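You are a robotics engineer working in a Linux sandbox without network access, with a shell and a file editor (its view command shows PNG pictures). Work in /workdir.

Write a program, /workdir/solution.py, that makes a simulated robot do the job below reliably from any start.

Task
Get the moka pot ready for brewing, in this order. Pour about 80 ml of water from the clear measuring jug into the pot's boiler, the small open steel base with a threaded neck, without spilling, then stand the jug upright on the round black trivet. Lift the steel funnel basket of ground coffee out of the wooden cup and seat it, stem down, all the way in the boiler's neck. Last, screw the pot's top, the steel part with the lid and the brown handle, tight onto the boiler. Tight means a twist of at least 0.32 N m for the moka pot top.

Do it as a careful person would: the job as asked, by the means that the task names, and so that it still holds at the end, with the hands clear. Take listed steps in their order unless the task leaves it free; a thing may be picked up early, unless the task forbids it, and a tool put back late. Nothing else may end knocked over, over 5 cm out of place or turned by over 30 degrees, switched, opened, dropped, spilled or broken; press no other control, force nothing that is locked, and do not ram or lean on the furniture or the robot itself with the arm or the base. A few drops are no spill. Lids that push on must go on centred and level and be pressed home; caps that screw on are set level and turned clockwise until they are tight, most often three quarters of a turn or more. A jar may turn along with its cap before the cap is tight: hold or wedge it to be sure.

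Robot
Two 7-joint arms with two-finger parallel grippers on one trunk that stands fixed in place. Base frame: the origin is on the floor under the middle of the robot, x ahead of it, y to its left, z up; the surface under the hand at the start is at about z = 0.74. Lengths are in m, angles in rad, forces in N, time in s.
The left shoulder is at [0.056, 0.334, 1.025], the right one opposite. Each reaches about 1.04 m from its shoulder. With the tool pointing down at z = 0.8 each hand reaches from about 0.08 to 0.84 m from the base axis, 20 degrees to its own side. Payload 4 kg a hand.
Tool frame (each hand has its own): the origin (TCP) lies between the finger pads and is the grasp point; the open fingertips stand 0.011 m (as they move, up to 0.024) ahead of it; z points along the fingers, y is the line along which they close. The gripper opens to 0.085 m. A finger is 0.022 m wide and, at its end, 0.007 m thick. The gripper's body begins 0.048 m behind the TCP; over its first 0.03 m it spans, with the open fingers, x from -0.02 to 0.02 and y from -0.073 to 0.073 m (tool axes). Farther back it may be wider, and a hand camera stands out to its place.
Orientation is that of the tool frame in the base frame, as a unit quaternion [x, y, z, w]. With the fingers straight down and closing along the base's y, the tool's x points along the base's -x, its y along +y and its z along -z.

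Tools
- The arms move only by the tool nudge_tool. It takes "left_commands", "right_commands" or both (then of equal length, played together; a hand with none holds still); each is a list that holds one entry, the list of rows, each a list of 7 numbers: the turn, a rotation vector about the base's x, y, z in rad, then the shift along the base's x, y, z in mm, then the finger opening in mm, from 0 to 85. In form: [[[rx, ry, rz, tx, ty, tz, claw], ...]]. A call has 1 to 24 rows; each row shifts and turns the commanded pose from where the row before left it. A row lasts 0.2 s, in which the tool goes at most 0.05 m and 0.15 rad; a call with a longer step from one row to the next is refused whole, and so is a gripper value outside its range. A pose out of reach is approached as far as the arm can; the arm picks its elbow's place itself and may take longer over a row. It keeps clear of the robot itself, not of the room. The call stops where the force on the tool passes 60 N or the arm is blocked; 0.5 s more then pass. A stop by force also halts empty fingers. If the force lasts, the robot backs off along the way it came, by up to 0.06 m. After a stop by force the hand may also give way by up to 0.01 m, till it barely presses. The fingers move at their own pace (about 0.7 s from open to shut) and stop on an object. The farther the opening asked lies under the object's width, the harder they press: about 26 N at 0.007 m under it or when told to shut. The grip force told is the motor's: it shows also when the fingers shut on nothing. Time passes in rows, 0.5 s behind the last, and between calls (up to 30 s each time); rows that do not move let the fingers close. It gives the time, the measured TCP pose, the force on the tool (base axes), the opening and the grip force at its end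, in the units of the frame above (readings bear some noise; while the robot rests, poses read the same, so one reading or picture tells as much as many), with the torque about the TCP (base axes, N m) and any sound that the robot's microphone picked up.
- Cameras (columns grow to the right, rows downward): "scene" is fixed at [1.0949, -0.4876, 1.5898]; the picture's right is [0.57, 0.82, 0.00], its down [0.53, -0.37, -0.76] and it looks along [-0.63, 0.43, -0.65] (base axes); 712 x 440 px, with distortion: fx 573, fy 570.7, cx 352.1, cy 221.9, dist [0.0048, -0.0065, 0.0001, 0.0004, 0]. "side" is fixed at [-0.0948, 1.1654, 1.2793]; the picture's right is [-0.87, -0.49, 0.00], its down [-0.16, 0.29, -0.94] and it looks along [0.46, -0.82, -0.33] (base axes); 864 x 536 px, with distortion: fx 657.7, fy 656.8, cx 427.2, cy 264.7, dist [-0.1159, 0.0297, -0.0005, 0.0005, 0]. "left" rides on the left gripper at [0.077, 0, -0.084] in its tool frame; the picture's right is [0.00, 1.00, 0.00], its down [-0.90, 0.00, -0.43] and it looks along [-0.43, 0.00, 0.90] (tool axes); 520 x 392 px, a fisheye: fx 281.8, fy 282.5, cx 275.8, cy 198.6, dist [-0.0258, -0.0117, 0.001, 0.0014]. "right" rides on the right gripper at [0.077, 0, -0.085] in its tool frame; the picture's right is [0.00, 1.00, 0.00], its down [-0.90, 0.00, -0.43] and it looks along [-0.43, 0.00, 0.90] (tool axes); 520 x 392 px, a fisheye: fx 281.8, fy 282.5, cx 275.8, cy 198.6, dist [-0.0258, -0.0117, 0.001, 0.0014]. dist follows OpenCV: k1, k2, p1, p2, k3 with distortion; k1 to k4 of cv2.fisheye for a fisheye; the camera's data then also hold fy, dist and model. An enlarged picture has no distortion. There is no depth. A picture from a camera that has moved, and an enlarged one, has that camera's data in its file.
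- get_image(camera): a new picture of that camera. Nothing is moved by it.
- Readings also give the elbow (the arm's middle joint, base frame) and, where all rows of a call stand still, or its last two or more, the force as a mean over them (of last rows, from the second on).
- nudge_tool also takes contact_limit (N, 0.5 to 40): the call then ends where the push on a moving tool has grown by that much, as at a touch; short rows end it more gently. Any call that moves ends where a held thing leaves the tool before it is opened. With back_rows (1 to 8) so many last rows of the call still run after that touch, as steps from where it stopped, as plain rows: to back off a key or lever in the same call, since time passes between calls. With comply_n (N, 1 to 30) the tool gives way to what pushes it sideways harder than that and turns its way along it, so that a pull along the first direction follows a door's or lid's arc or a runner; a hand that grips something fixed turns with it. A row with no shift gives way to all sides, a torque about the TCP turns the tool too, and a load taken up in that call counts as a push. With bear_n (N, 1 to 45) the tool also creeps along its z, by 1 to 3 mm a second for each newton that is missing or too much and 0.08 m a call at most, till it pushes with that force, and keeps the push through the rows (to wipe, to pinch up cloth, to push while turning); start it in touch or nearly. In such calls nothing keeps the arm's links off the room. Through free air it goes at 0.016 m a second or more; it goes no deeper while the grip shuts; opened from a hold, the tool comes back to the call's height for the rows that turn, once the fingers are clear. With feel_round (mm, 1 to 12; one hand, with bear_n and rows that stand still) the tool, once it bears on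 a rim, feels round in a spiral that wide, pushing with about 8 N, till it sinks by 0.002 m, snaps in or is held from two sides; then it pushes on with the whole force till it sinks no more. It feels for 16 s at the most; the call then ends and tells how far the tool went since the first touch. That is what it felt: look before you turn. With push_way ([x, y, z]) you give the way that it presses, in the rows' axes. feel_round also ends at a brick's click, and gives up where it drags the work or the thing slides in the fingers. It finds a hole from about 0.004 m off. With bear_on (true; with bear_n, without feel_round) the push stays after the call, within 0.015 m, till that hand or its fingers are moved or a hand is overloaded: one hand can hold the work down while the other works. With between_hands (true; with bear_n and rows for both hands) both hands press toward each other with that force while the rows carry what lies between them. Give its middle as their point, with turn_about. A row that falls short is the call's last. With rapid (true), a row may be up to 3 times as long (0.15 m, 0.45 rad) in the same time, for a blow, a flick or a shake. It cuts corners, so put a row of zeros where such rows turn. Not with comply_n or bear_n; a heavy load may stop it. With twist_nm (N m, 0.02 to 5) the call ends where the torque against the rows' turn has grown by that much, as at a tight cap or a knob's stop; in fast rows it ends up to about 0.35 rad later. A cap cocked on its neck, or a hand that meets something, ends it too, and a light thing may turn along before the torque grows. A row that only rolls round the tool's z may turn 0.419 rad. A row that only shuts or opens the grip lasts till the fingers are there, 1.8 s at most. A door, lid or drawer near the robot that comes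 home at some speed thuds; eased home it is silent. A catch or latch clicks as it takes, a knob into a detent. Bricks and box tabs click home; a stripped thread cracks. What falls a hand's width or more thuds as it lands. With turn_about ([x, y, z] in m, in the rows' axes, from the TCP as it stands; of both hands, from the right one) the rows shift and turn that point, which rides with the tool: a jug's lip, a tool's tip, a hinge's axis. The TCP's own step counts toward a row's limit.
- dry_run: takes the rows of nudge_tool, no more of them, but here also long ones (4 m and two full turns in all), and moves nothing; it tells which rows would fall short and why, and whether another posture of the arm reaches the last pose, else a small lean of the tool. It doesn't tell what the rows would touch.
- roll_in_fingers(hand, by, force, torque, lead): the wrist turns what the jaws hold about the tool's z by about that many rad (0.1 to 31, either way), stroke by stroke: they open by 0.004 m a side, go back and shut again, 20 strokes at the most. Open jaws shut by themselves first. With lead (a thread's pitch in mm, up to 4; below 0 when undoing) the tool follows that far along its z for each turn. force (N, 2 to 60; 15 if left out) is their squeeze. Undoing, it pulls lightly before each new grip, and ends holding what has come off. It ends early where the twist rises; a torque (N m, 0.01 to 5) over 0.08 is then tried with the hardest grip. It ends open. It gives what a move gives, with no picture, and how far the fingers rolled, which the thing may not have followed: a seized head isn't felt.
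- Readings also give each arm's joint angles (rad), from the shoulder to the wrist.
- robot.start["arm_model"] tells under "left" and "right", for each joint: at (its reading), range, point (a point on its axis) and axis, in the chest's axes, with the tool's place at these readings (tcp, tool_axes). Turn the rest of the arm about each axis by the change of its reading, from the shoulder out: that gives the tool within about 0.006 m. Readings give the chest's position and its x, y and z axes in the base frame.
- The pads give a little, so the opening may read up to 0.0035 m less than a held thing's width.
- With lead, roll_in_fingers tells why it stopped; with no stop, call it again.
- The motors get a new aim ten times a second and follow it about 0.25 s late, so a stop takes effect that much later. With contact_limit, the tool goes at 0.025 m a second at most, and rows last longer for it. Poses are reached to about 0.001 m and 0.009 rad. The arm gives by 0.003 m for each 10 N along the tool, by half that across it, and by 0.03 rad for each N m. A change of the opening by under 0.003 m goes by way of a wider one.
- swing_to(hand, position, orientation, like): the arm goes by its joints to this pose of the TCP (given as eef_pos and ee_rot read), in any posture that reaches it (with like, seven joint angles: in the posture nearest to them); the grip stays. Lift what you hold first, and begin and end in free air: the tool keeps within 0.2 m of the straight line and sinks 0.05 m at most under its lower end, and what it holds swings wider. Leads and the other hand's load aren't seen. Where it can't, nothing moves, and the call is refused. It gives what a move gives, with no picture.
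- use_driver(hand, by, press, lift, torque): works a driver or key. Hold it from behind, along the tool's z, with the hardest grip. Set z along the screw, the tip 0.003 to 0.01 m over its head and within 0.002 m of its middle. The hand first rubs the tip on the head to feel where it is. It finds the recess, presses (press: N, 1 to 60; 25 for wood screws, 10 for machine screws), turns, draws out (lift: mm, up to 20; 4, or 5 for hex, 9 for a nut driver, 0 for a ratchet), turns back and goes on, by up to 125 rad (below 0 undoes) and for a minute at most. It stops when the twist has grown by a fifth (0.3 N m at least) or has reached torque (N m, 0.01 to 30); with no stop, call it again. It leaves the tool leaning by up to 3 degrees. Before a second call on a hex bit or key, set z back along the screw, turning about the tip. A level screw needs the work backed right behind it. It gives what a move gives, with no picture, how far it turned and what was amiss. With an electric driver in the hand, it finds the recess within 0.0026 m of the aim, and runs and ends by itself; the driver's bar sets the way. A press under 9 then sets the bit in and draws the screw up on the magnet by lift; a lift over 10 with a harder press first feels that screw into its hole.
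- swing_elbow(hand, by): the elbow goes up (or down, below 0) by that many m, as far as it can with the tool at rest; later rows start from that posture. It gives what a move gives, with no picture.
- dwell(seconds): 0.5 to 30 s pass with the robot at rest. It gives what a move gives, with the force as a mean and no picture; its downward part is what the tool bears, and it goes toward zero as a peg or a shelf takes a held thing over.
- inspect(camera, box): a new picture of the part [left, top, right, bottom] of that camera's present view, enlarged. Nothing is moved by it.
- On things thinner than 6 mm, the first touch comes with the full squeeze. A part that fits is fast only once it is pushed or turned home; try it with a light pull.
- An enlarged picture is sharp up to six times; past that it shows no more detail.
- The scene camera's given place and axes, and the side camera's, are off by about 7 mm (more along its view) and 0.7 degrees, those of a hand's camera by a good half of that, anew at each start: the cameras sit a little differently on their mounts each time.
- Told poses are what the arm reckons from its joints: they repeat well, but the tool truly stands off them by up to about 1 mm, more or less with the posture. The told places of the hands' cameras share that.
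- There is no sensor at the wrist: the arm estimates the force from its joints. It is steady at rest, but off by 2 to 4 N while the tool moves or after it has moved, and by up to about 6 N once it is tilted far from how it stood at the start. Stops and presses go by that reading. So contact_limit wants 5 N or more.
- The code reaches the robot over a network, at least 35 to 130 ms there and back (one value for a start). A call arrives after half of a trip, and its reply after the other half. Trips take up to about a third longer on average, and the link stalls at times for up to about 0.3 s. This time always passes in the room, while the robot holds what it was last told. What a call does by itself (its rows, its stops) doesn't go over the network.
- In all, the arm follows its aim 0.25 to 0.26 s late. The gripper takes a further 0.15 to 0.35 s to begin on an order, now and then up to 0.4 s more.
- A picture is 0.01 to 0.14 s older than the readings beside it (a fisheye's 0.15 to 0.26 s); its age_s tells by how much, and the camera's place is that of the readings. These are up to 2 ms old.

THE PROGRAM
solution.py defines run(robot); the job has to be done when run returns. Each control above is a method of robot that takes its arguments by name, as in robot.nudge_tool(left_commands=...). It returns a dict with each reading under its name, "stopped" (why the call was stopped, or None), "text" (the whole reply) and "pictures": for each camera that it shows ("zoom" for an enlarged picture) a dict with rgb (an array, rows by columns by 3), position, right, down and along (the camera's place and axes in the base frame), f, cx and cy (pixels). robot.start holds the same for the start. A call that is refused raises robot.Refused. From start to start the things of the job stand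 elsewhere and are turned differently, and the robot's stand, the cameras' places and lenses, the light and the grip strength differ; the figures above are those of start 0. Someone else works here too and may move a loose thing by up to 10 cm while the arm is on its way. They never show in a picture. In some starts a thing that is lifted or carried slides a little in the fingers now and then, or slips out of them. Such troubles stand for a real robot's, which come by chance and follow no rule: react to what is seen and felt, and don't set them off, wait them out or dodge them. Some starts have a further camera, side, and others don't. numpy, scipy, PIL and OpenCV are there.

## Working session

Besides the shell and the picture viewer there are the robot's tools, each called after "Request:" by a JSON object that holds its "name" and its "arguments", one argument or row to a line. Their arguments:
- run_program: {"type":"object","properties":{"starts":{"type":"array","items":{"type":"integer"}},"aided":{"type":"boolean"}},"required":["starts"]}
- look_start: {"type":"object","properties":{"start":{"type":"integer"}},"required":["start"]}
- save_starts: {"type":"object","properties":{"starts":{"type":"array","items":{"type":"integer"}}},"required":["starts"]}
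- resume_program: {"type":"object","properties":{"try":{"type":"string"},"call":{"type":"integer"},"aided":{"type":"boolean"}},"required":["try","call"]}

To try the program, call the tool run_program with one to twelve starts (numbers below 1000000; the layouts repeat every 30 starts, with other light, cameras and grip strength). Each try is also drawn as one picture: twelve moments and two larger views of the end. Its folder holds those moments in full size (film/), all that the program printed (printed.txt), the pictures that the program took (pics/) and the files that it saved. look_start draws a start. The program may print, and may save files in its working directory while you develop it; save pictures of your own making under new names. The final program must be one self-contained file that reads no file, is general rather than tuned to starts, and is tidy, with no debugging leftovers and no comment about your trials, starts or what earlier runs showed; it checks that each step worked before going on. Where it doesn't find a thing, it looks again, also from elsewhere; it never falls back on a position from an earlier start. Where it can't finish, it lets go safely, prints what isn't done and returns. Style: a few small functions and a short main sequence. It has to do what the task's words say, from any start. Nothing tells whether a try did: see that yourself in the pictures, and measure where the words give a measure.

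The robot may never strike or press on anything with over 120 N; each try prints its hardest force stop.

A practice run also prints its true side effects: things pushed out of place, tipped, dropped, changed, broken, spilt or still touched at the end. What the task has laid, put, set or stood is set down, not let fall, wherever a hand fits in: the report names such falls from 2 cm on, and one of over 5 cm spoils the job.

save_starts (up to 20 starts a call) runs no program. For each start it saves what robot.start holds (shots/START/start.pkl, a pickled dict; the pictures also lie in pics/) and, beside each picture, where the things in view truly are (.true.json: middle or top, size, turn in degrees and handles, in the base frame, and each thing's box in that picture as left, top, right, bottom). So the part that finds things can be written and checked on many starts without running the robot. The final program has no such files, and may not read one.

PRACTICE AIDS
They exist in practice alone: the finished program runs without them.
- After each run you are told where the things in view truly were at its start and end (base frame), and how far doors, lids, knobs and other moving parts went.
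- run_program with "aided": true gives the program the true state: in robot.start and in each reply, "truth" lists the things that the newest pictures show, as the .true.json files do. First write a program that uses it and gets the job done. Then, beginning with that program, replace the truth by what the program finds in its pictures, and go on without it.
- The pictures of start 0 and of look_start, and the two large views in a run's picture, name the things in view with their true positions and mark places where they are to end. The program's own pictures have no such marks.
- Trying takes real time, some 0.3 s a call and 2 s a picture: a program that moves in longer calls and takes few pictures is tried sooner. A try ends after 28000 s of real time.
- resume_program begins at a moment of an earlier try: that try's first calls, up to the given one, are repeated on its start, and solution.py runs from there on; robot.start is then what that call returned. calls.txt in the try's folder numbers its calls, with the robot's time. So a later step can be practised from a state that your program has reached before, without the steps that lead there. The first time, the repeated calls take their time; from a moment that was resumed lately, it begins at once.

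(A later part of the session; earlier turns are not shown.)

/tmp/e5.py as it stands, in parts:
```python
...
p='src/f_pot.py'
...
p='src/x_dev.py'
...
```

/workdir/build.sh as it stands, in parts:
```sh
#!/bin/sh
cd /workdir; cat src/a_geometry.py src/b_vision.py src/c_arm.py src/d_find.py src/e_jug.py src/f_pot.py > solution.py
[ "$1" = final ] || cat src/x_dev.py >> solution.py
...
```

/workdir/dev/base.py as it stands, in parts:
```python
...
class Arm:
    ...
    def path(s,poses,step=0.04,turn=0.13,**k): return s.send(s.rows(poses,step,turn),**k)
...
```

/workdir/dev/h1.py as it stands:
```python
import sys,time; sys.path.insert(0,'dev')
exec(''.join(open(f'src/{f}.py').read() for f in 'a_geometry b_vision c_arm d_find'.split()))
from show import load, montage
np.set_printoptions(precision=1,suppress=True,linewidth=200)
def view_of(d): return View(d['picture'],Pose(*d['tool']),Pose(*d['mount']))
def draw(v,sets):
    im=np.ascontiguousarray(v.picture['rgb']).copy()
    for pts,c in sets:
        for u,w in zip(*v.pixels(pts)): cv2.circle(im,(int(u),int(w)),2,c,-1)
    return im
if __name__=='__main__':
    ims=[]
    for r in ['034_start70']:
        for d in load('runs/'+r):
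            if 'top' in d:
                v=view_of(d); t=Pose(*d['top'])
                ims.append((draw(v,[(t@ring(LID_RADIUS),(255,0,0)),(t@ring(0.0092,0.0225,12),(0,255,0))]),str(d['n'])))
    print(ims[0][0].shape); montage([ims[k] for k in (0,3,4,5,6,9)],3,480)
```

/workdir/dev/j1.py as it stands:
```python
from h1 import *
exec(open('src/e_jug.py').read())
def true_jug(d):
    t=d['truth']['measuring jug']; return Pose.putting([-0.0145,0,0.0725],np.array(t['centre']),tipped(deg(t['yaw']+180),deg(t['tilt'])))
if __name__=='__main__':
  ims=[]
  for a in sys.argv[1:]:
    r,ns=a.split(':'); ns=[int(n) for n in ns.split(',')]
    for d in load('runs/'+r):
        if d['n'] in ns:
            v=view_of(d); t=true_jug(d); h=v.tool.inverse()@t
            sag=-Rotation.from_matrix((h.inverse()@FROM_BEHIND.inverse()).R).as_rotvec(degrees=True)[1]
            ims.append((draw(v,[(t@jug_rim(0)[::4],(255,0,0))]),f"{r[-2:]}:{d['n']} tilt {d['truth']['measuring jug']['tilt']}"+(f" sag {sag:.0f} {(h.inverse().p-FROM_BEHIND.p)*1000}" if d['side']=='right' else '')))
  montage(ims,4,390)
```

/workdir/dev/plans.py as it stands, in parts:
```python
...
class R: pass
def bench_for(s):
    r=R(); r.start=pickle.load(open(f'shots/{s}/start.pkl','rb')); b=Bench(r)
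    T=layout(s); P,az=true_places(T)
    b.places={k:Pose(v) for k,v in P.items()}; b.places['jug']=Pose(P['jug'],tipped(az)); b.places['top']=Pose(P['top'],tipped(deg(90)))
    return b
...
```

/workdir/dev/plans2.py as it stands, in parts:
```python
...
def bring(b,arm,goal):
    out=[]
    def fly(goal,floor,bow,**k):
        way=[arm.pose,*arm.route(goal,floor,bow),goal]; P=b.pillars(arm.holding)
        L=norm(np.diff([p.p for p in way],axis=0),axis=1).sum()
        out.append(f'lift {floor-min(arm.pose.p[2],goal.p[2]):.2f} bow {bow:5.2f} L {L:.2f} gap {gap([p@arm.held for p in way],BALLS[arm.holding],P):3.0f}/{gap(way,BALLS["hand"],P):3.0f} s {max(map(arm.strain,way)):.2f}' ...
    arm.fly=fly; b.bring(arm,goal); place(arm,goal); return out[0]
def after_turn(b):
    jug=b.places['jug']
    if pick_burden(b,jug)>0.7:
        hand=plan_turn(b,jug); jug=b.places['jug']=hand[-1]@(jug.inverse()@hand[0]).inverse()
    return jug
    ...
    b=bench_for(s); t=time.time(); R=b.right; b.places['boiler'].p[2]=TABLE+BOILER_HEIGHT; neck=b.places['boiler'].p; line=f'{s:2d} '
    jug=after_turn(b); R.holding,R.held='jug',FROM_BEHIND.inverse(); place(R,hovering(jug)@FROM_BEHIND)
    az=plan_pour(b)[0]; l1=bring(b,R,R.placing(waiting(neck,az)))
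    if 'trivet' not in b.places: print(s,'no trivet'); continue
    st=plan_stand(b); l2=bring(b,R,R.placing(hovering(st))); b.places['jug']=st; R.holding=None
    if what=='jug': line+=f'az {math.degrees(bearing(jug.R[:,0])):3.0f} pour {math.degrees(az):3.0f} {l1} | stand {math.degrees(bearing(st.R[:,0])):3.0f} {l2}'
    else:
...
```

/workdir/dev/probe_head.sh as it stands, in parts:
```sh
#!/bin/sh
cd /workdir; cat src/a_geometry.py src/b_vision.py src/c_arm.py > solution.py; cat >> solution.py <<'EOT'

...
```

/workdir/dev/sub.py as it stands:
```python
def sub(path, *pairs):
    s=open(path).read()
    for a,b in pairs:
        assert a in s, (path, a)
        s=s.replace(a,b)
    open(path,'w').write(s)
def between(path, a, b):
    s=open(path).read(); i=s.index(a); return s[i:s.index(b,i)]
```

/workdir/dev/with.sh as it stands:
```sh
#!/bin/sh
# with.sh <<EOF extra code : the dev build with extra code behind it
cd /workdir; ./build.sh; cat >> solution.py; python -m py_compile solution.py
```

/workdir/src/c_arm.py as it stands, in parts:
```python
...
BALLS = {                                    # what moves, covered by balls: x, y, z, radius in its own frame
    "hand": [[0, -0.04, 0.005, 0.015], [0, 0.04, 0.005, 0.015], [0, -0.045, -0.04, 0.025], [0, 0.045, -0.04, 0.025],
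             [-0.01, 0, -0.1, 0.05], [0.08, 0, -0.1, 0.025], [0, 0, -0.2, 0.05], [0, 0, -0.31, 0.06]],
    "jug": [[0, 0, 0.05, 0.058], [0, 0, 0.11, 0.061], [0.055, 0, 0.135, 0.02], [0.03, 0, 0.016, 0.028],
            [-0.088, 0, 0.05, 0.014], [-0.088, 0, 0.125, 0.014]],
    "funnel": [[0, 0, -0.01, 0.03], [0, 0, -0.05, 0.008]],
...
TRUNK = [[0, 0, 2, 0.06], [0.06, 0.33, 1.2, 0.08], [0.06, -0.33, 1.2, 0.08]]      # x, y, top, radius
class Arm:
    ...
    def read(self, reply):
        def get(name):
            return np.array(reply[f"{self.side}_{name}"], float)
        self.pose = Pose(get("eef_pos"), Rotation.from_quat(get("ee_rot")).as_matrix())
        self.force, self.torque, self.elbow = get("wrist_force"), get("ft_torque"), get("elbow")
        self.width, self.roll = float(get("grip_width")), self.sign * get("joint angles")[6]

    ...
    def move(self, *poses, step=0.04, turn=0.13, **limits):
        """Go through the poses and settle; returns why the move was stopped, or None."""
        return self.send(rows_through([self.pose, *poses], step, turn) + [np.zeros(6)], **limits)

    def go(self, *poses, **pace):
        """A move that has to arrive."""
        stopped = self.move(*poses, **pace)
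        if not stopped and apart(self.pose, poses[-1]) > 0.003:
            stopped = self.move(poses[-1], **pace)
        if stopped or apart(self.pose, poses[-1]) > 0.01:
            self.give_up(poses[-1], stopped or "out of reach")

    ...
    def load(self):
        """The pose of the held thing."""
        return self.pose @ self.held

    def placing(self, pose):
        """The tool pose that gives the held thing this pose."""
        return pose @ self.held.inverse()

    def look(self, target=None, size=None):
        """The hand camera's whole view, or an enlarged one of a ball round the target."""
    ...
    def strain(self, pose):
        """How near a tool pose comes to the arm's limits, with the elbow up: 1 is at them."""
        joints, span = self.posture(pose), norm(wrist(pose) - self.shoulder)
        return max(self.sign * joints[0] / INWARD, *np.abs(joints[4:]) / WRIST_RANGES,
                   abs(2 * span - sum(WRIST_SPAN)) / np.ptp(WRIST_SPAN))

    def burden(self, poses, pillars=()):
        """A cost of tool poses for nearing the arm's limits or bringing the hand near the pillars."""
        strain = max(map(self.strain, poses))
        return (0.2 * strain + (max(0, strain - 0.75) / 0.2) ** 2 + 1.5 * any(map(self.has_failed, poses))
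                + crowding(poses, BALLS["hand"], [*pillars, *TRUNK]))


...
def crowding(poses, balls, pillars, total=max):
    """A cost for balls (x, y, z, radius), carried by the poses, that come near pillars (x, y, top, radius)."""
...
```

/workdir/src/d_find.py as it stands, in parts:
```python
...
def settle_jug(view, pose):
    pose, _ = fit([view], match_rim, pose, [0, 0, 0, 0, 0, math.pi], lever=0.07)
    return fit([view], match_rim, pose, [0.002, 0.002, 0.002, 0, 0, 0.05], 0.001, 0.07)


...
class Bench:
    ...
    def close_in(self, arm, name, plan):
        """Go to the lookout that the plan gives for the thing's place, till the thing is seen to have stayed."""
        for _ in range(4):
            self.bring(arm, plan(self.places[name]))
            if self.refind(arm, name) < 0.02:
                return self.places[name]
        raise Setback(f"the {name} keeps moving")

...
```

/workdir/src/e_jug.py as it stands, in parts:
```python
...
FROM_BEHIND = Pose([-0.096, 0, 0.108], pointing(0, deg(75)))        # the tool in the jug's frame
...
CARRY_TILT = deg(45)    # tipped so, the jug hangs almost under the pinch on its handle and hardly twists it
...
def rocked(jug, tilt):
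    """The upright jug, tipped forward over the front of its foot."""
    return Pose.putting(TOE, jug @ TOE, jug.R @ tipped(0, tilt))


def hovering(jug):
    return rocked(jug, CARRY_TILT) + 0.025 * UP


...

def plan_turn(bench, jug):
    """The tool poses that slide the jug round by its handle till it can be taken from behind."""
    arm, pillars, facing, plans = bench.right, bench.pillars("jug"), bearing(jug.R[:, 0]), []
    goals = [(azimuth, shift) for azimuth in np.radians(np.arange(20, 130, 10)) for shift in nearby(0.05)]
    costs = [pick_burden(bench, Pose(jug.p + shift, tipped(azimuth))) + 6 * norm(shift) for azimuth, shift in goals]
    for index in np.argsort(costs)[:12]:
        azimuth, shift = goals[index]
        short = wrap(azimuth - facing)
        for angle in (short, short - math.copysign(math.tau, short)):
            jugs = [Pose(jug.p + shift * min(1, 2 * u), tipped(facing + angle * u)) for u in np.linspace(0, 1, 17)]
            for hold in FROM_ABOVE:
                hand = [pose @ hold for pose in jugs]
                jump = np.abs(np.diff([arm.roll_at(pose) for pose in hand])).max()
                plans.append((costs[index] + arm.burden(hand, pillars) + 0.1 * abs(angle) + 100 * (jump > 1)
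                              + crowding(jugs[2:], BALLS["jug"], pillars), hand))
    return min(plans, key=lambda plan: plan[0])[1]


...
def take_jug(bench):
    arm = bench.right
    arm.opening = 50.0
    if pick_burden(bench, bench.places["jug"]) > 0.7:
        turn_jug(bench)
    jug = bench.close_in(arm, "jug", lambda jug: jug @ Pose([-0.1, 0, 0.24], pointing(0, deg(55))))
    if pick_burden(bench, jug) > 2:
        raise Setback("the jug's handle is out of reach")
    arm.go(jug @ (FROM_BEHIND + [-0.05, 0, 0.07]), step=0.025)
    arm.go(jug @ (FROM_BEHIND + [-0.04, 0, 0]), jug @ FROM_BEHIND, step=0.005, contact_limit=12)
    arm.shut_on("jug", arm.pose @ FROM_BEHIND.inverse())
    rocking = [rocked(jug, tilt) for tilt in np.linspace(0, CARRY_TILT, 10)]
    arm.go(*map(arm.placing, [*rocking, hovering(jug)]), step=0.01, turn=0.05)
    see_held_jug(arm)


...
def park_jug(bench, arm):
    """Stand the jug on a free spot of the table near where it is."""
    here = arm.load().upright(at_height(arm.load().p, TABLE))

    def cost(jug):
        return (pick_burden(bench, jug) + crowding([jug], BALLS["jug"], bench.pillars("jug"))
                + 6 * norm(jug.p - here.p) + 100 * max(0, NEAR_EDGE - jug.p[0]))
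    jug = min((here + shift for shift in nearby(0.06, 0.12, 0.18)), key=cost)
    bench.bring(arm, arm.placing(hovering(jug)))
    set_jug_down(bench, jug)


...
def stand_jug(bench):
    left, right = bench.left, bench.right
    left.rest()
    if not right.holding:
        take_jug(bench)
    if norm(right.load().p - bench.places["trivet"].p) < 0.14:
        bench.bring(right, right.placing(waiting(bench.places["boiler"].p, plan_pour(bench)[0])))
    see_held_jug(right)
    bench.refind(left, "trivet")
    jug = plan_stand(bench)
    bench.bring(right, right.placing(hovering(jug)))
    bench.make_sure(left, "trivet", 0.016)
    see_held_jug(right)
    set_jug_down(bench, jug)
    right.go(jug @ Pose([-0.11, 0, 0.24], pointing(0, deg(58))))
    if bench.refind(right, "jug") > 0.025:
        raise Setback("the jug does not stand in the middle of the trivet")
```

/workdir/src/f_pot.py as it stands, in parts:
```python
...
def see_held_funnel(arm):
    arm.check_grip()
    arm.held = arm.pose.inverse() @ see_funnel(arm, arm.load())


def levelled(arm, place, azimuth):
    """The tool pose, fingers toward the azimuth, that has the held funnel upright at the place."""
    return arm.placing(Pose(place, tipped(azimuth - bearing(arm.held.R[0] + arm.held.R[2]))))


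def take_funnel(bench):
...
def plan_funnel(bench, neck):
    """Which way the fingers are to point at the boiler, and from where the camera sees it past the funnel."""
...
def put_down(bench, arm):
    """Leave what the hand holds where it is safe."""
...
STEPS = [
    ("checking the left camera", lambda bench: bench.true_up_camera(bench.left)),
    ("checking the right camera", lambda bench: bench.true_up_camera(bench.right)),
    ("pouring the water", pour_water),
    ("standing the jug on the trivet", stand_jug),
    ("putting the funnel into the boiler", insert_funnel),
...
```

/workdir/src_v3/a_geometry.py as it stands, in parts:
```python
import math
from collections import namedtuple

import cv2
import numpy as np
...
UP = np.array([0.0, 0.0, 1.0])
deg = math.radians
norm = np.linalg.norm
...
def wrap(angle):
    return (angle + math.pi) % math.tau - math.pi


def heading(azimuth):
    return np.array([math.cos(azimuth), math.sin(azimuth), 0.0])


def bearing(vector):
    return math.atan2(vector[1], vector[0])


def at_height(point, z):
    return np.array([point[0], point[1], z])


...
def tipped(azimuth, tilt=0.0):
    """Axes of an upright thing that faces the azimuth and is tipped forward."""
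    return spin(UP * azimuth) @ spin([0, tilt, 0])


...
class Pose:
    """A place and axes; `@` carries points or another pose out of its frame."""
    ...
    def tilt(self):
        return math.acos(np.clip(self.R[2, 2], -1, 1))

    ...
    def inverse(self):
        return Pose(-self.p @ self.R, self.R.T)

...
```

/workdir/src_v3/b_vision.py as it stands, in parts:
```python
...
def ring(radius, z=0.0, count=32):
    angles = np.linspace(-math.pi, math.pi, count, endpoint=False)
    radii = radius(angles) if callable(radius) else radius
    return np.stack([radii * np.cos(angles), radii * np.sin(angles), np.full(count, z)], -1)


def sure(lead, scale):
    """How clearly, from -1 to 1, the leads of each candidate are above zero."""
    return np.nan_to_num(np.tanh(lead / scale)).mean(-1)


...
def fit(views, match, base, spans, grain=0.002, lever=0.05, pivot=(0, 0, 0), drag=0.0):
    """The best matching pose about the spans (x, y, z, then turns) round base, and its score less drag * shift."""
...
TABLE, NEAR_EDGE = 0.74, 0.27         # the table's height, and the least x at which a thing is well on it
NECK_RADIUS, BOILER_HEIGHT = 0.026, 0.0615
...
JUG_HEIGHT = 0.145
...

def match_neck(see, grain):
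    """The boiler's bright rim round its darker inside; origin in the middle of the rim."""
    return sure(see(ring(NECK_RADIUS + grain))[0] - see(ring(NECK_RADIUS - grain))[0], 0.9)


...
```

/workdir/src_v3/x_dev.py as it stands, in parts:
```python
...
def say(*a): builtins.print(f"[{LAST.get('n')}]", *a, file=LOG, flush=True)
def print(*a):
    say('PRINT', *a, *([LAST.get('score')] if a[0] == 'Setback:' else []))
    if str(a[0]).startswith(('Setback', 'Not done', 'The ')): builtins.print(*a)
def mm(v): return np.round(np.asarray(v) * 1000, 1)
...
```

```bash
cd /workdir; cat > /tmp/e2.py <<'EOF'
import sys; sys.path.insert(0,'dev')
from sub import *
J='src/e_jug.py'
sub(J,
(between(J,"def hovering","def plan_turn"),
'''def hovering(arm, jug, hold=FROM_BEHIND):
    """The jug just above where it stands, tipped as near to the carrying tilt as the arm's reach allows."""
    poses = [rocked(jug, CARRY_TILT - deg(less)) + 0.025 * UP for less in (0, 5, 10, 15)]
    return min(poses, key=lambda pose: max(0.8, arm.strain(pose @ hold)))


def carry_over(bench, jug):
    arm = bench.right
    bench.bring(arm, arm.placing(hovering(arm, jug, arm.held.inverse())))


def pick_burden(bench, jug):
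    """The cost of taking the jug from behind, or of leaving it, where it stands so."""
    hover, pillars = hovering(bench.right, jug), bench.pillars("jug", "trivet")
    hand = [jug @ (FROM_BEHIND + [-0.06, 0, 0]), jug @ FROM_BEHIND, hover @ FROM_BEHIND]
    return (bench.right.burden(hand, pillars) + crowding([jug, hover], BALLS["jug"], pillars)
            + CARRY_TILT - hover.tilt() + 5 * max(0, -jug.R[:, 0] @ heading(deg(70))))


'''),
("""    rocking = [rocked(jug, tilt) for tilt in np.linspace(0, CARRY_TILT, 10)]
    arm.go(*map(arm.placing, [*rocking, hovering(jug)]), step=0.01, turn=0.05)
""","""    hover = hovering(arm, jug)
    rocking = [rocked(jug, tilt) for tilt in np.linspace(0, hover.tilt(), 10)]
    arm.go(*map(arm.placing, [*rocking, hover]), step=0.01, turn=0.05)
"""),
("    bench.bring(arm, arm.placing(hovering(jug)))\n    set_jug_down","    carry_over(bench, jug)\n    set_jug_down"),
("    bench.bring(right, right.placing(hovering(jug)))\n","    carry_over(bench, jug)\n"),
)
sub('dev/plans2.py',("hovering(jug)","hovering(R,jug)"),("hovering(st)))","hovering(R,st)))+f' tilt {math.degrees(hovering(R,st).tilt()):.0f}'"),("line+=f'az {math.degrees(bearing(jug.R[:,0])):3.0f} pour","line+=f'az {math.degrees(bearing(jug.R[:,0])):3.0f} {pick_burden(b,jug0):.1f} pour"),("jug=after_turn(b);","jug0=jug=after_turn(b);"))
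EOF
python /tmp/e2.py && ./build.sh && python dev/plans2.py jug
```

```text
 0 az  80 0.7 pour  90 lift 0.00 bow  0.00 L 0.35 gap  34/ 90 s 0.67 | stand  55 lift 0.03 bow -0.25 L 0.52 gap  22/157 s 0.78 tilt 30 1s
1 no trivet
 2 az 110 0.7 pour  85 lift 0.00 bow  0.00 L 0.07 gap  34/ 75 s 0.68 | stand  90 lift 0.03 bow  0.00 L 0.31 gap  24/ 75 s 0.56 tilt 45 1s
 3 az 110 1.1 pour  90 lift 0.00 bow  0.00 L 0.19 gap  42/ 80 s 0.78 | stand  95 lift 0.03 bow  0.12 L 0.52 gap  24/ 80 s 0.70 tilt 45 1s
 4 az 120 1.0 pour  95 lift 0.00 bow  0.00 L 0.02 gap  60/117 s 0.75 | stand  90 lift 0.03 bow -0.25 L 0.68 gap  24/116 s 0.71 tilt 40 1s
 5 az  50 1.0 pour  80 lift 0.00 bow  0.00 L 0.32 gap  27/ 84 s 0.73 | stand  70 lift 0.03 bow  0.12 L 0.75 gap  23/ 84 s 0.80 tilt 35 1s
 6 az  70 0.9 pour  90 lift 0.00 bow  0.00 L 0.12 gap  60/181 s 0.75 | stand  90 lift 0.03 bow  0.25 L 0.62 gap  24/153 s 0.77 tilt 45 1s
7 no trivet
 8 az 110 1.0 pour  95 lift 0.00 bow  0.00 L 0.07 gap  38/114 s 0.75 | stand 100 lift 0.05 bow -0.12 L 0.67 gap  24/126 s 0.75 tilt 45 1s
 9 az 120 0.9 pour  90 lift 0.00 bow  0.00 L 0.06 gap  44/145 s 0.76 | stand  95 lift 0.03 bow -0.25 L 0.58 gap  24/111 s 0.71 tilt 45 1s
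10 no trivet
11 az 120 0.8 pour  95 lift 0.00 bow  0.00 L 0.04 gap  60/140 s 0.72 | stand  65 lift 0.03 bow -0.12 L 0.64 gap  22/154 s 0.74 tilt 30 1s
12 az  30 0.4 pour  90 lift 0.00 bow  0.12 L 0.32 gap  34/159 s 0.63 | stand  60 lift 0.03 bow -0.12 L 0.57 gap  24/152 s 0.76 tilt 40 1s
13 az  70 0.6 pour  90 lift 0.00 bow  0.00 L 0.26 gap  60/165 s 0.69 | stand  90 lift 0.03 bow -0.25 L 0.53 gap  24/ 98 s 0.66 tilt 45 1s
14 no trivet
15 az  70 0.7 pour  90 lift 0.00 bow  0.00 L 0.15 gap  60/213 s 0.74 | stand  90 lift 0.03 bow -0.25 L 0.67 gap  24/ 95 s 0.74 tilt 45 1s
16 az  80 0.8 pour  75 lift 0.00 bow  0.12 L 0.16 gap  39/ 85 s 0.67 | stand  55 lift 0.03 bow  0.25 L 0.70 gap  22/ 85 s 0.89 tilt 30 1s
17 no trivet
18 az  90 1.2 pour  90 lift 0.00 bow  0.00 L 0.02 gap  52/202 s 0.81 | stand  95 lift 0.03 bow -0.25 L 0.72 gap  24/ 99 s 0.81 tilt 45 1s
19 az  60 0.9 pour  90 lift 0.00 bow  0.00 L 0.20 gap  60/116 s 0.72 | stand 100 lift 0.05 bow  0.12 L 0.69 gap  24/116 s 0.72 tilt 45 1s
20 az 100 1.0 pour  90 lift 0.00 bow  0.00 L 0.03 gap  60/117 s 0.74 | stand  80 lift 0.05 bow  0.12 L 0.80 gap  23/117 s 0.74 tilt 35 1s
21 az 100 1.2 pour  90 lift 0.00 bow  0.00 L 0.02 gap  60/153 s 0.78 | stand  70 lift 0.05 bow -0.12 L 0.75 gap  24/132 s 0.78 tilt 45 1s
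22 az  80 1.1 pour  90 lift 0.00 bow  0.00 L 0.35 gap  60/147 s 0.75 | stand  60 lift 0.03 bow -0.12 L 0.54 gap  22/152 s 0.73 tilt 30 1s
23 az  70 0.7 pour  90 lift 0.00 bow  0.00 L 0.24 gap  60/154 s 0.69 | stand  60 lift 0.03 bow -0.12 L 0.59 gap  24/134 s 0.69 tilt 40 1s
24 az 110 1.0 pour  90 lift 0.00 bow  0.00 L 0.14 gap  60/101 s 0.73 | stand  55 lift 0.03 bow -0.25 L 0.52 gap  24/102 s 0.75 tilt 45 1s
25 az  70 1.0 pour  90 lift 0.00 bow  0.00 L 0.11 gap  51/129 s 0.74 | stand  85 lift 0.03 bow  0.25 L 0.62 gap  24/129 s 0.73 tilt 45 0s
26 az  90 0.9 pour  95 lift 0.00 bow  0.00 L 0.24 gap  60/128 s 0.75 | stand  70 lift 0.03 bow -0.12 L 0.65 gap  22/128 s 0.74 tilt 30 1s
27 az  90 1.0 pour  90 lift 0.00 bow  0.00 L 0.04 gap  60/216 s 0.75 | stand  90 lift 0.03 bow  0.25 L 0.67 gap  24/154 s 0.78 tilt 45 0s
28 az  70 0.9 pour  90 lift 0.00 bow  0.00 L 0.38 gap  41/ 93 s 0.71 | stand  65 lift 0.03 bow -0.25 L 0.59 gap  23/129 s 0.77 tilt 35 1s
29 no trivet
```

```bash
cd /workdir; cat > dev/p4.py <<'EOF'
from plans2 import *
def parts(b,jug):
    hover,pillars=hovering(b.right,jug),b.pillars('jug','trivet')
    hand=[jug@(FROM_BEHIND+[-0.06,0,0]),jug@FROM_BEHIND,hover@FROM_BEHIND]
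    return f"az {math.degrees(bearing(jug.R[:,0])):4.0f} tot {pick_burden(b,jug):6.1f} strain {np.round([b.right.strain(h) for h in hand],2)} crowdH {crowding(hand,BALLS['hand'],[*pillars,*TRUNK]):.1f} crowdJ {crowding([jug,hover],BALLS['jug'],pillars):.1f} tilt {math.degrees(hover.tilt()):.0f}"
for s in range(30):
    b=bench_for(s); b.places['boiler'].p[2]=TABLE+BOILER_HEIGHT; j0=b.places['jug']; l=parts(b,j0); j=after_turn(b)
    print(s,j0.p[:2].round(2),l,'|',parts(b,j) if j is not j0 else '', mm if 0 else round(norm(j.p-j0.p),2))
EOF
python dev/p4.py
```

```text
0 [ 0.49 -0.35] az   14 tot   20.4 strain [1.42 1.44 0.55] crowdH 8.2 crowdJ 0.0 tilt 45 | az   80 tot    0.7 strain [0.87 0.89 0.67] crowdH 0.0 crowdJ 0.0 tilt 45 0.0
1 [ 0.4  -0.35] az   80 tot    1.3 strain [0.92 0.94 0.72] crowdH 0.0 crowdJ 0.2 tilt 45 | az   80 tot    0.8 strain [0.89 0.91 0.72] crowdH 0.0 crowdJ 0.0 tilt 45 0.05
2 [ 0.46 -0.15] az    8 tot   30.3 strain [1.41 1.41 0.51] crowdH 7.4 crowdJ 11.8 tilt 45 | az  110 tot    0.7 strain [0.89 0.88 0.68] crowdH 0.0 crowdJ 0.0 tilt 45 0.0
3 [ 0.35 -0.27] az   91 tot    1.4 strain [0.95 0.97 0.72] crowdH 0.0 crowdJ 0.0 tilt 45 | az  110 tot    1.1 strain [0.92 0.94 0.78] crowdH 0.0 crowdJ 0.0 tilt 45 0.0
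4 [ 0.39 -0.15] az  -10 tot   51.9 strain [1.2  1.15 0.61] crowdH 21.8 crowdJ 24.8 tilt 45 | az  120 tot    1.0 strain [0.91 0.93 0.75] crowdH 0.0 crowdJ 0.0 tilt 45 0.05
5 [ 0.33 -0.55] az   -3 tot    3.9 strain [1.13 1.06 0.75] crowdH 0.0 crowdJ 0.0 tilt 45 | az   50 tot    1.0 strain [0.91 0.93 0.73] crowdH 0.0 crowdJ 0.0 tilt 45 0.0
6 [ 0.4  -0.45] az  156 tot   11.0 strain [1.4  1.35 1.01] crowdH 0.0 crowdJ 0.0 tilt 45 | az   70 tot    0.9 strain [0.9  0.92 0.73] crowdH 0.0 crowdJ 0.0 tilt 45 0.0
7 [ 0.37 -0.3 ] az  112 tot    1.4 strain [0.97 0.92 0.8 ] crowdH 0.0 crowdJ 0.0 tilt 45 | az  100 tot    1.1 strain [0.92 0.94 0.76] crowdH 0.0 crowdJ 0.0 tilt 45 0.0
8 [ 0.38 -0.22] az  -39 tot   30.5 strain [1.   1.03 0.63] crowdH 26.8 crowdJ 0.0 tilt 45 | az  110 tot    1.0 strain [0.91 0.93 0.74] crowdH 0.0 crowdJ 0.0 tilt 45 0.0
9 [ 0.37 -0.19] az  -33 tot   39.8 strain [1.06 1.03 0.63] crowdH 36.0 crowdJ 0.0 tilt 45 | az  120 tot    0.9 strain [0.92 0.92 0.76] crowdH 0.0 crowdJ 0.0 tilt 45 0.0
10 [ 0.35 -0.41] az -133 tot   35.2 strain [1.04 0.95 0.84] crowdH 28.3 crowdJ 0.0 tilt 45 | az   80 tot    1.2 strain [0.93 0.95 0.77] crowdH 0.0 crowdJ 0.0 tilt 45 0.0
11 [ 0.39 -0.14] az  -30 tot   30.3 strain [1.04 1.   0.62] crowdH 26.0 crowdJ 1.0 tilt 45 | az  120 tot    0.8 strain [0.9  0.91 0.72] crowdH 0.0 crowdJ 0.0 tilt 45 0.0
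12 [ 0.49 -0.38] az    5 tot   45.8 strain [1.56 1.56 0.57] crowdH 29.1 crowdJ 0.0 tilt 45 | az   30 tot    0.4 strain [0.82 0.85 0.44] crowdH 0.0 crowdJ 0.0 tilt 45 0.05
13 [ 0.48 -0.44] az  126 tot   15.1 strain [1.52 1.28 0.87] crowdH 0.0 crowdJ 0.0 tilt 45 | az   70 tot    0.6 strain [0.89 0.88 0.68] crowdH 0.0 crowdJ 0.0 tilt 45 0.0
14 [ 0.37 -0.27] az  115 tot    1.3 strain [0.96 0.92 0.79] crowdH 0.0 crowdJ 0.0 tilt 45 | az  110 tot    1.0 strain [0.93 0.93 0.77] crowdH 0.0 crowdJ 0.0 tilt 45 0.0
15 [ 0.43 -0.46] az -155 tot   12.0 strain [1.32 1.27 0.87] crowdH 0.0 crowdJ 0.0 tilt 45 | az   70 tot    0.7 strain [0.9  0.9  0.71] crowdH 0.0 crowdJ 0.0 tilt 45 0.0
16 [ 0.48 -0.33] az   -2 tot   57.9 strain [1.67 1.68 0.63] crowdH 36.0 crowdJ 0.0 tilt 45 | az   80 tot    0.8 strain [0.89 0.91 0.67] crowdH 0.0 crowdJ 0.0 tilt 45 0.0
17 [ 0.38 -0.26] az  173 tot   23.5 strain [1.34 1.24 0.96] crowdH 13.4 crowdJ 0.0 tilt 45 | az  110 tot    1.0 strain [0.93 0.92 0.76] crowdH 0.0 crowdJ 0.0 tilt 45 0.0
18 [ 0.32 -0.38] az -103 tot    6.6 strain [0.94 0.96 0.78] crowdH 0.3 crowdJ 0.0 tilt 45 | az   90 tot    1.2 strain [0.94 0.95 0.8 ] crowdH 0.0 crowdJ 0.0 tilt 45 0.0
19 [ 0.39 -0.5 ] az  -51 tot   10.1 strain [1.17 1.28 0.73] crowdH 0.2 crowdJ 0.0 tilt 45 | az   60 tot    0.9 strain [0.9  0.92 0.71] crowdH 0.0 crowdJ 0.0 tilt 45 0.0
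20 [ 0.4  -0.28] az  170 tot    9.8 strain [1.34 1.33 0.96] crowdH 0.0 crowdJ 0.0 tilt 45 | az  100 tot    1.0 strain [0.91 0.93 0.74] crowdH 0.0 crowdJ 0.0 tilt 45 0.0
21 [ 0.35 -0.31] az -172 tot   21.6 strain [1.35 1.16 1.02] crowdH 10.0 crowdJ 0.0 tilt 45 | az  100 tot    1.2 strain [0.93 0.95 0.78] crowdH 0.0 crowdJ 0.0 tilt 45 0.0
22 [ 0.37 -0.4 ] az -136 tot   13.9 strain [1.11 1.   0.85] crowdH 6.0 crowdJ 0.0 tilt 45 | az   80 tot    1.1 strain [0.92 0.94 0.75] crowdH 0.0 crowdJ 0.0 tilt 45 0.0
23 [ 0.46 -0.43] az  100 tot    5.5 strain [1.21 1.04 0.78] crowdH 0.0 crowdJ 0.0 tilt 45 | az   70 tot    0.7 strain [0.88 0.9  0.69] crowdH 0.0 crowdJ 0.0 tilt 45 0.0
24 [ 0.37 -0.21] az  -20 tot   30.7 strain [1.18 1.13 0.74] crowdH 25.8 crowdJ 0.0 tilt 45 | az  110 tot    1.0 strain [0.91 0.93 0.73] crowdH 0.0 crowdJ 0.0 tilt 45 0.0
25 [ 0.38 -0.45] az  158 tot    9.3 strain [1.35 1.35 1.02] crowdH 0.0 crowdJ 0.0 tilt 45 | az   70 tot    1.0 strain [0.91 0.93 0.74] crowdH 0.0 crowdJ 0.0 tilt 45 0.0
26 [ 0.4  -0.36] az   -3 tot   56.8 strain [1.5  1.66 0.87] crowdH 36.0 crowdJ 0.0 tilt 45 | az   90 tot    0.9 strain [0.92 0.92 0.75] crowdH 0.0 crowdJ 0.0 tilt 45 0.0
27 [ 0.42 -0.36] az -137 tot   16.0 strain [1.28 1.13 0.86] crowdH 4.3 crowdJ 0.0 tilt 45 | az   90 tot    1.0 strain [0.93 0.91 0.74] crowdH 0.0 crowdJ 0.0 tilt 45 0.0
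28 [ 0.42 -0.44] az   39 tot    2.2 strain [1.   1.03 0.6 ] crowdH 0.0 crowdJ 0.0 tilt 45 | az   70 tot    0.9 strain [0.9  0.92 0.71] crowdH 0.0 crowdJ 0.0 tilt 45 0.0
29 [ 0.42 -0.23] az -158 tot   45.7 strain [1.49 1.35 1.01] crowdH 28.3 crowdJ 0.0 tilt 45 | az  100 tot    0.9 strain [0.9  0.92 0.7 ] crowdH 0.0 crowdJ 0.0 tilt 45 0.0
```

```bash
cd /workdir; cat > dev/j9.py <<'EOF'
from j1 import *
import glob,re
from functools import partial
rng=np.random.default_rng(0)
def s_old(view,pose): return settle_jug(view,pose)
def s_joint(view,pose):
    pose,_=fit([view],match_rim,pose,[0.006,0.006,0.004,0,0,math.pi],lever=0.07)
    return fit([view],match_rim,pose,[0.002,0.002,0.002,0,0,0.05],0.001,0.07)
def s_two(view,pose):
    pose,_=fit([view],partial(match_rim,spout=0),pose,[0.008,0.008,0.006,0,0,0])
    pose,_=fit([view],match_rim,pose,[0.002,0.002,0.002,0,0,math.pi],lever=0.07)
    return fit([view],match_rim,pose,[0.002,0.002,0.002,0,0,0.05],0.001,0.07)
def s_mid(view,pose):
    pose,_=fit([view],match_rim,pose,[0.004,0.004,0.002,0,0,math.pi],lever=0.07)
    return fit([view],match_rim,pose,[0.002,0.002,0.002,0,0,0.05],0.001,0.07)
F=(s_old,s_joint,s_two,s_mid); T=np.zeros(len(F))
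for r in sorted(glob.glob('runs/036*')+glob.glob('runs/035*')):
    ns={int(m[1]):m[2] for m in re.finditer(r'\[(\d+)\] confirm \w jug (\w+)',open(r+'/log.txt').read())}
    for d in load(r):
        if d['n'] in ns and 'measuring jug' in d['truth']:
            v=view_of(d); t=true_jug(d)
            if t.tilt()>0.05: continue
            pose,s=fit([v],match_jug,Pose(at_height(t.p+rng.uniform(-.006,.006,3),TABLE+0.014*(t.p[2]>0.748))),[0.02,0.02,0,0,0,0])
            line=f"{r[-7:]} {d['n']:3d} {d['side'][0]} {ns[d['n']][0]} d {norm(v.pose.p-t@(JUG_HEIGHT*UP)):.2f} {s:.2f}"; bad=False
            for k,f in enumerate(F):
                t0=time.time(); p,sc=f(v,pose); T[k]+=time.time()-t0; e=math.degrees(wrap(bearing(p.R[:,0])-bearing(t.R[:,0])))
                line+=f" | {sc:.2f} {e:4.0f} {norm(p.p-t.p)*1000:4.1f}"; bad|=abs(e)>4 or sc<0.45
            if bad: print(line)
print(T)
EOF
python dev/j9.py
```

```text
tart303 228 r F d 0.83 0.00 | 0.00   36 70.6 | 0.00   36 153.3 | 0.00   36 235.5 | 0.00   36 149.9
tart306 170 r T d 0.25 0.40 | 0.54   15  2.2 | 0.54   15  2.5 | 0.54   15  2.2 | 0.54   15  2.5
tart309   5 r F d 0.42 0.42 | 0.22   73  4.0 | 0.61  -54 17.1 | 0.88    1 16.3 | 0.56   98 17.8
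tart309  19 r F d 0.51 0.38 | 0.19   60  9.0 | 0.85    1 15.8 | 0.85    0 16.3 | 0.50   65 14.6
tart309  24 l T d 0.49 0.28 | 0.48   60  8.2 | 0.86   -0 11.5 | 0.86   -0 11.5 | 0.86   -0 11.5
tart310   4 r T d 0.43 0.19 | 0.52  -49  5.3 | 0.85   -0  9.7 | 0.85   -0  9.9 | 0.85   -0  9.7
[ 3.9 54.5 12.  20.5]
```

```bash
cd /workdir; python - <<'EOF'
import sys; sys.path.insert(0,'dev')
from sub import *
sub('src/d_find.py',("    pose, _ = fit([view], match_rim, pose, [0, 0, 0, 0, 0, math.pi], lever=0.07)\n",
"    pose, _ = fit([view], partial(match_rim, spout=0), pose, [0.008, 0.008, 0.006, 0, 0, 0])\n    pose, _ = fit([view], match_rim, pose, [0.002, 0.002, 0.002, 0, 0, math.pi], lever=0.07)\n"))
sub('src/a_geometry.py',("from collections import namedtuple\n","from collections import namedtuple\nfrom functools import partial\n"))
EOF
python dev/j1.py 036_start306:170,174,178,180,182 036_start309:5 036_start310:4; grep -n "^\[1[6-9]" runs/036_start306/log.txt | cut -c1-150 | head -20
```

```text
11:[16] fly l [] [0.323 0.009 0.94 ] strain 0.61 [-0.9  0.3  0.   1.9  0.   0.7 -1.9] [-0.8  0.3  0.   2.   0.   0.7 -1.8] t 44.5
12:[19] fly l [] [0.358 0.011 1.104] strain 0.56 [-0.5  0.1  0.   1.7  0.4  1.1 -1.6] [-0.6  0.1 -0.1  1.7  0.4  1.2 -1.6] t 48.0
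83:[163] MOVED moka pot top [0.58, -0.131, 0.787] -90.0 [0.591, -0.157, 0.787] -108.0 0
84:[166] fly l [] [0.36 0.6  1.18] strain 0.77 [ 1.   0.1  0.   1.4  0.4  1.6 -1.3] [ 1.   0.1 -0.   1.4  0.4  1.6 -1.4] t 246.9
85:[169] fly r [] [0.381 0.208 0.98 ] strain 0.72 [ 0.6  0.9  0.   1.1 -1.   1.5  2. ] [ 0.6  0.9 -0.1  1.1 -0.9  1.4  2. ] t 251.2
86:[170] confirm r jug True [0.4, 0.37, 0.4] err [-0.  -0.8 -1. ] -165 [0.307 0.281]
87:[170] PRINT Setback: the jug's handle is out of reach None
88:[175] fly l [] [0.36 0.6  1.18] strain 0.77 [ 1.   0.1  0.   1.4  0.4  1.6 -1.3] [ 1.   0.1 -0.   1.4  0.4  1.6 -1.4] t 256.5
89:[177] fly r [] [0.282 0.274 1.046] strain 1.07 [ 1.2  1.1  0.   0.  -0.1  2.1  2.2] [ 1.2  1.1 -0.5  0.   0.4  2.1  2.2] t 263.2
90:[178] confirm r jug True [0.55, 0.47, 0.77] err [ 1.5 -0.  -3.4] 135 [0.308 0.282]
91:[180] fly r [] [0.371 0.219 0.921] strain 0.85 [1.2 1.  0.  0.7 0.2 1.5 1.2] [ 1.1  1.  -0.3  0.7  0.5  1.6  1.1] t 267.6
92:[188] fly r [] [0.326 0.185 0.976] strain 0.73 [ 0.7  0.5  0.   1.9 -1.5  0.8  2.2] [ 0.7  0.5 -0.1  1.9 -1.5  0.8  2.2] t 288.6
93:[189] confirm r jug True [0.6, 0.72, 0.81] err [-1.  -0.6 -0.4] 99 [0.307 0.283]
94:[195] jug in hand same 0 [0.64] sag 1.7 [0.1 1.6 0.4] tilt 31.8 true 32 lip err [ 1.3  0.8 -0.6] used [-0.6  2.5  4.8]
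95:[198] carry r [1.012 0.   ] [ 0.424 -0.335  0.933] strain 0.83 [-0.5  0.6  0.   1.8 -0.6  1.4  2.5] [-0.1  0.7  0.7  1.8 -0.8  1.6  2.8] t 311.2
96:[199] jug in hand NEW 0 [0.64] sag 4.0 [-3.3  0.1  2.5] tilt 34.2 true 35 lip err [-0.8  3.  -2.3] used [-0.8  3.  -2.3]
```

View /tmp/m.png

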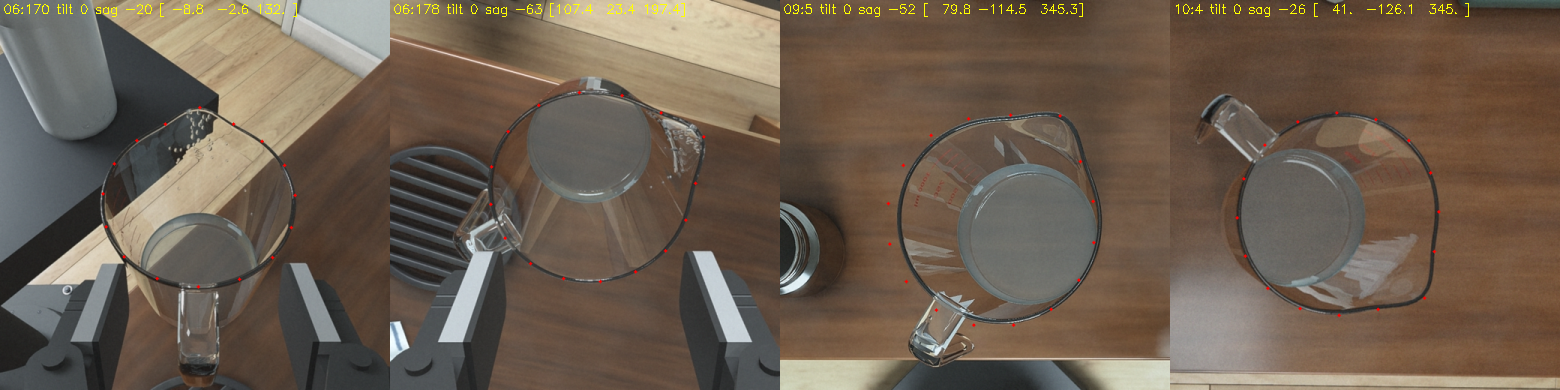

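```bash
cd /workdir; python - <<'EOF'
import sys; sys.path.insert(0,'dev')
from sub import *
sub('src/b_vision.py',
('''def match_neck(see, grain):
    """The boiler's bright rim round its darker inside; origin in the middle of the rim."""
    return sure(see(ring(NECK_RADIUS + grain))[0] - see(ring(NECK_RADIUS - grain))[0], 0.9)
''','''def match_neck(see, grain, arc=slice(None)):
    """The boiler's bright rim round its darker inside; origin in the middle of the rim."""
    return sure(see(ring(NECK_RADIUS + grain, 0, 48)[arc])[0] - see(ring(NECK_RADIUS - grain, 0, 48)[arc])[0], 0.9)
'''))
EOF
dev/with.sh <<'EOF'
def probe(bench):
    arm = bench.right
    take_funnel(bench)
    neck = bench.close_in(arm, "boiler", lambda neck: plan_funnel(bench, neck)[1])
    azimuth = plan_funnel(bench, neck)[0]; B = tipped(azimuth)
    see_held_funnel(arm)
    arm.go(levelled(arm, neck.p + UP * 0.075, azimuth), step=0.02)
    arm.go(levelled(arm, neck.p + UP * 0.042, azimuth), step=0.005, contact_limit=10)
    offs = [(0,0),(1,0),(2,0),(3,0),(-1,0),(-2,0),(0.5,1),(0.5,2),(0.5,-1),(0.5,-2),(0.5,0)]
    for dx, dy in offs:
        for _ in range(2):
            see_held_funnel(arm)
            view = arm.look(neck.p, 0.045)
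            near, sc = fit([view], partial(match_neck, arc=slice(15, 34)), Pose(neck.p, tipped(azimuth + math.pi)), [0.005, 0.005, 0, 0, 0, 0], 0.001)
            f = arm.load(); rel = (f @ [0, 0, -0.021] - near.p) @ B * 1000
            if _ == 0:
                neck = near; aim = near.p + B @ [dx / 1000, dy / 1000, 0]
                arm.go(levelled(arm, aim + UP * 0.042, azimuth), step=0.005)
        st = arm.move(levelled(arm, aim + UP * 0.014, azimuth), step=0.003, contact_limit=10)
        F = arm.force.copy()
        see_held_funnel(arm); g = arm.load()
        say('PROBE', (dx, dy), 'rel', rel.round(1), round(sc, 2), 'stop' if st else 'free', 'after', mm((g.p - near.p) @ B), 'tilt', (g.R[:, 2] @ B * 57.3)[:2].round(1), 'F', (F @ B).round(0))
        arm.go(arm.pose + UP * 0.012, levelled(arm, neck.p + UP * 0.042, azimuth), step=0.005)
    put_down(bench, arm)
STEPS[:] = [STEPS[1], ('probe', probe)]
EOF
echo ok
```

```text
ok
```

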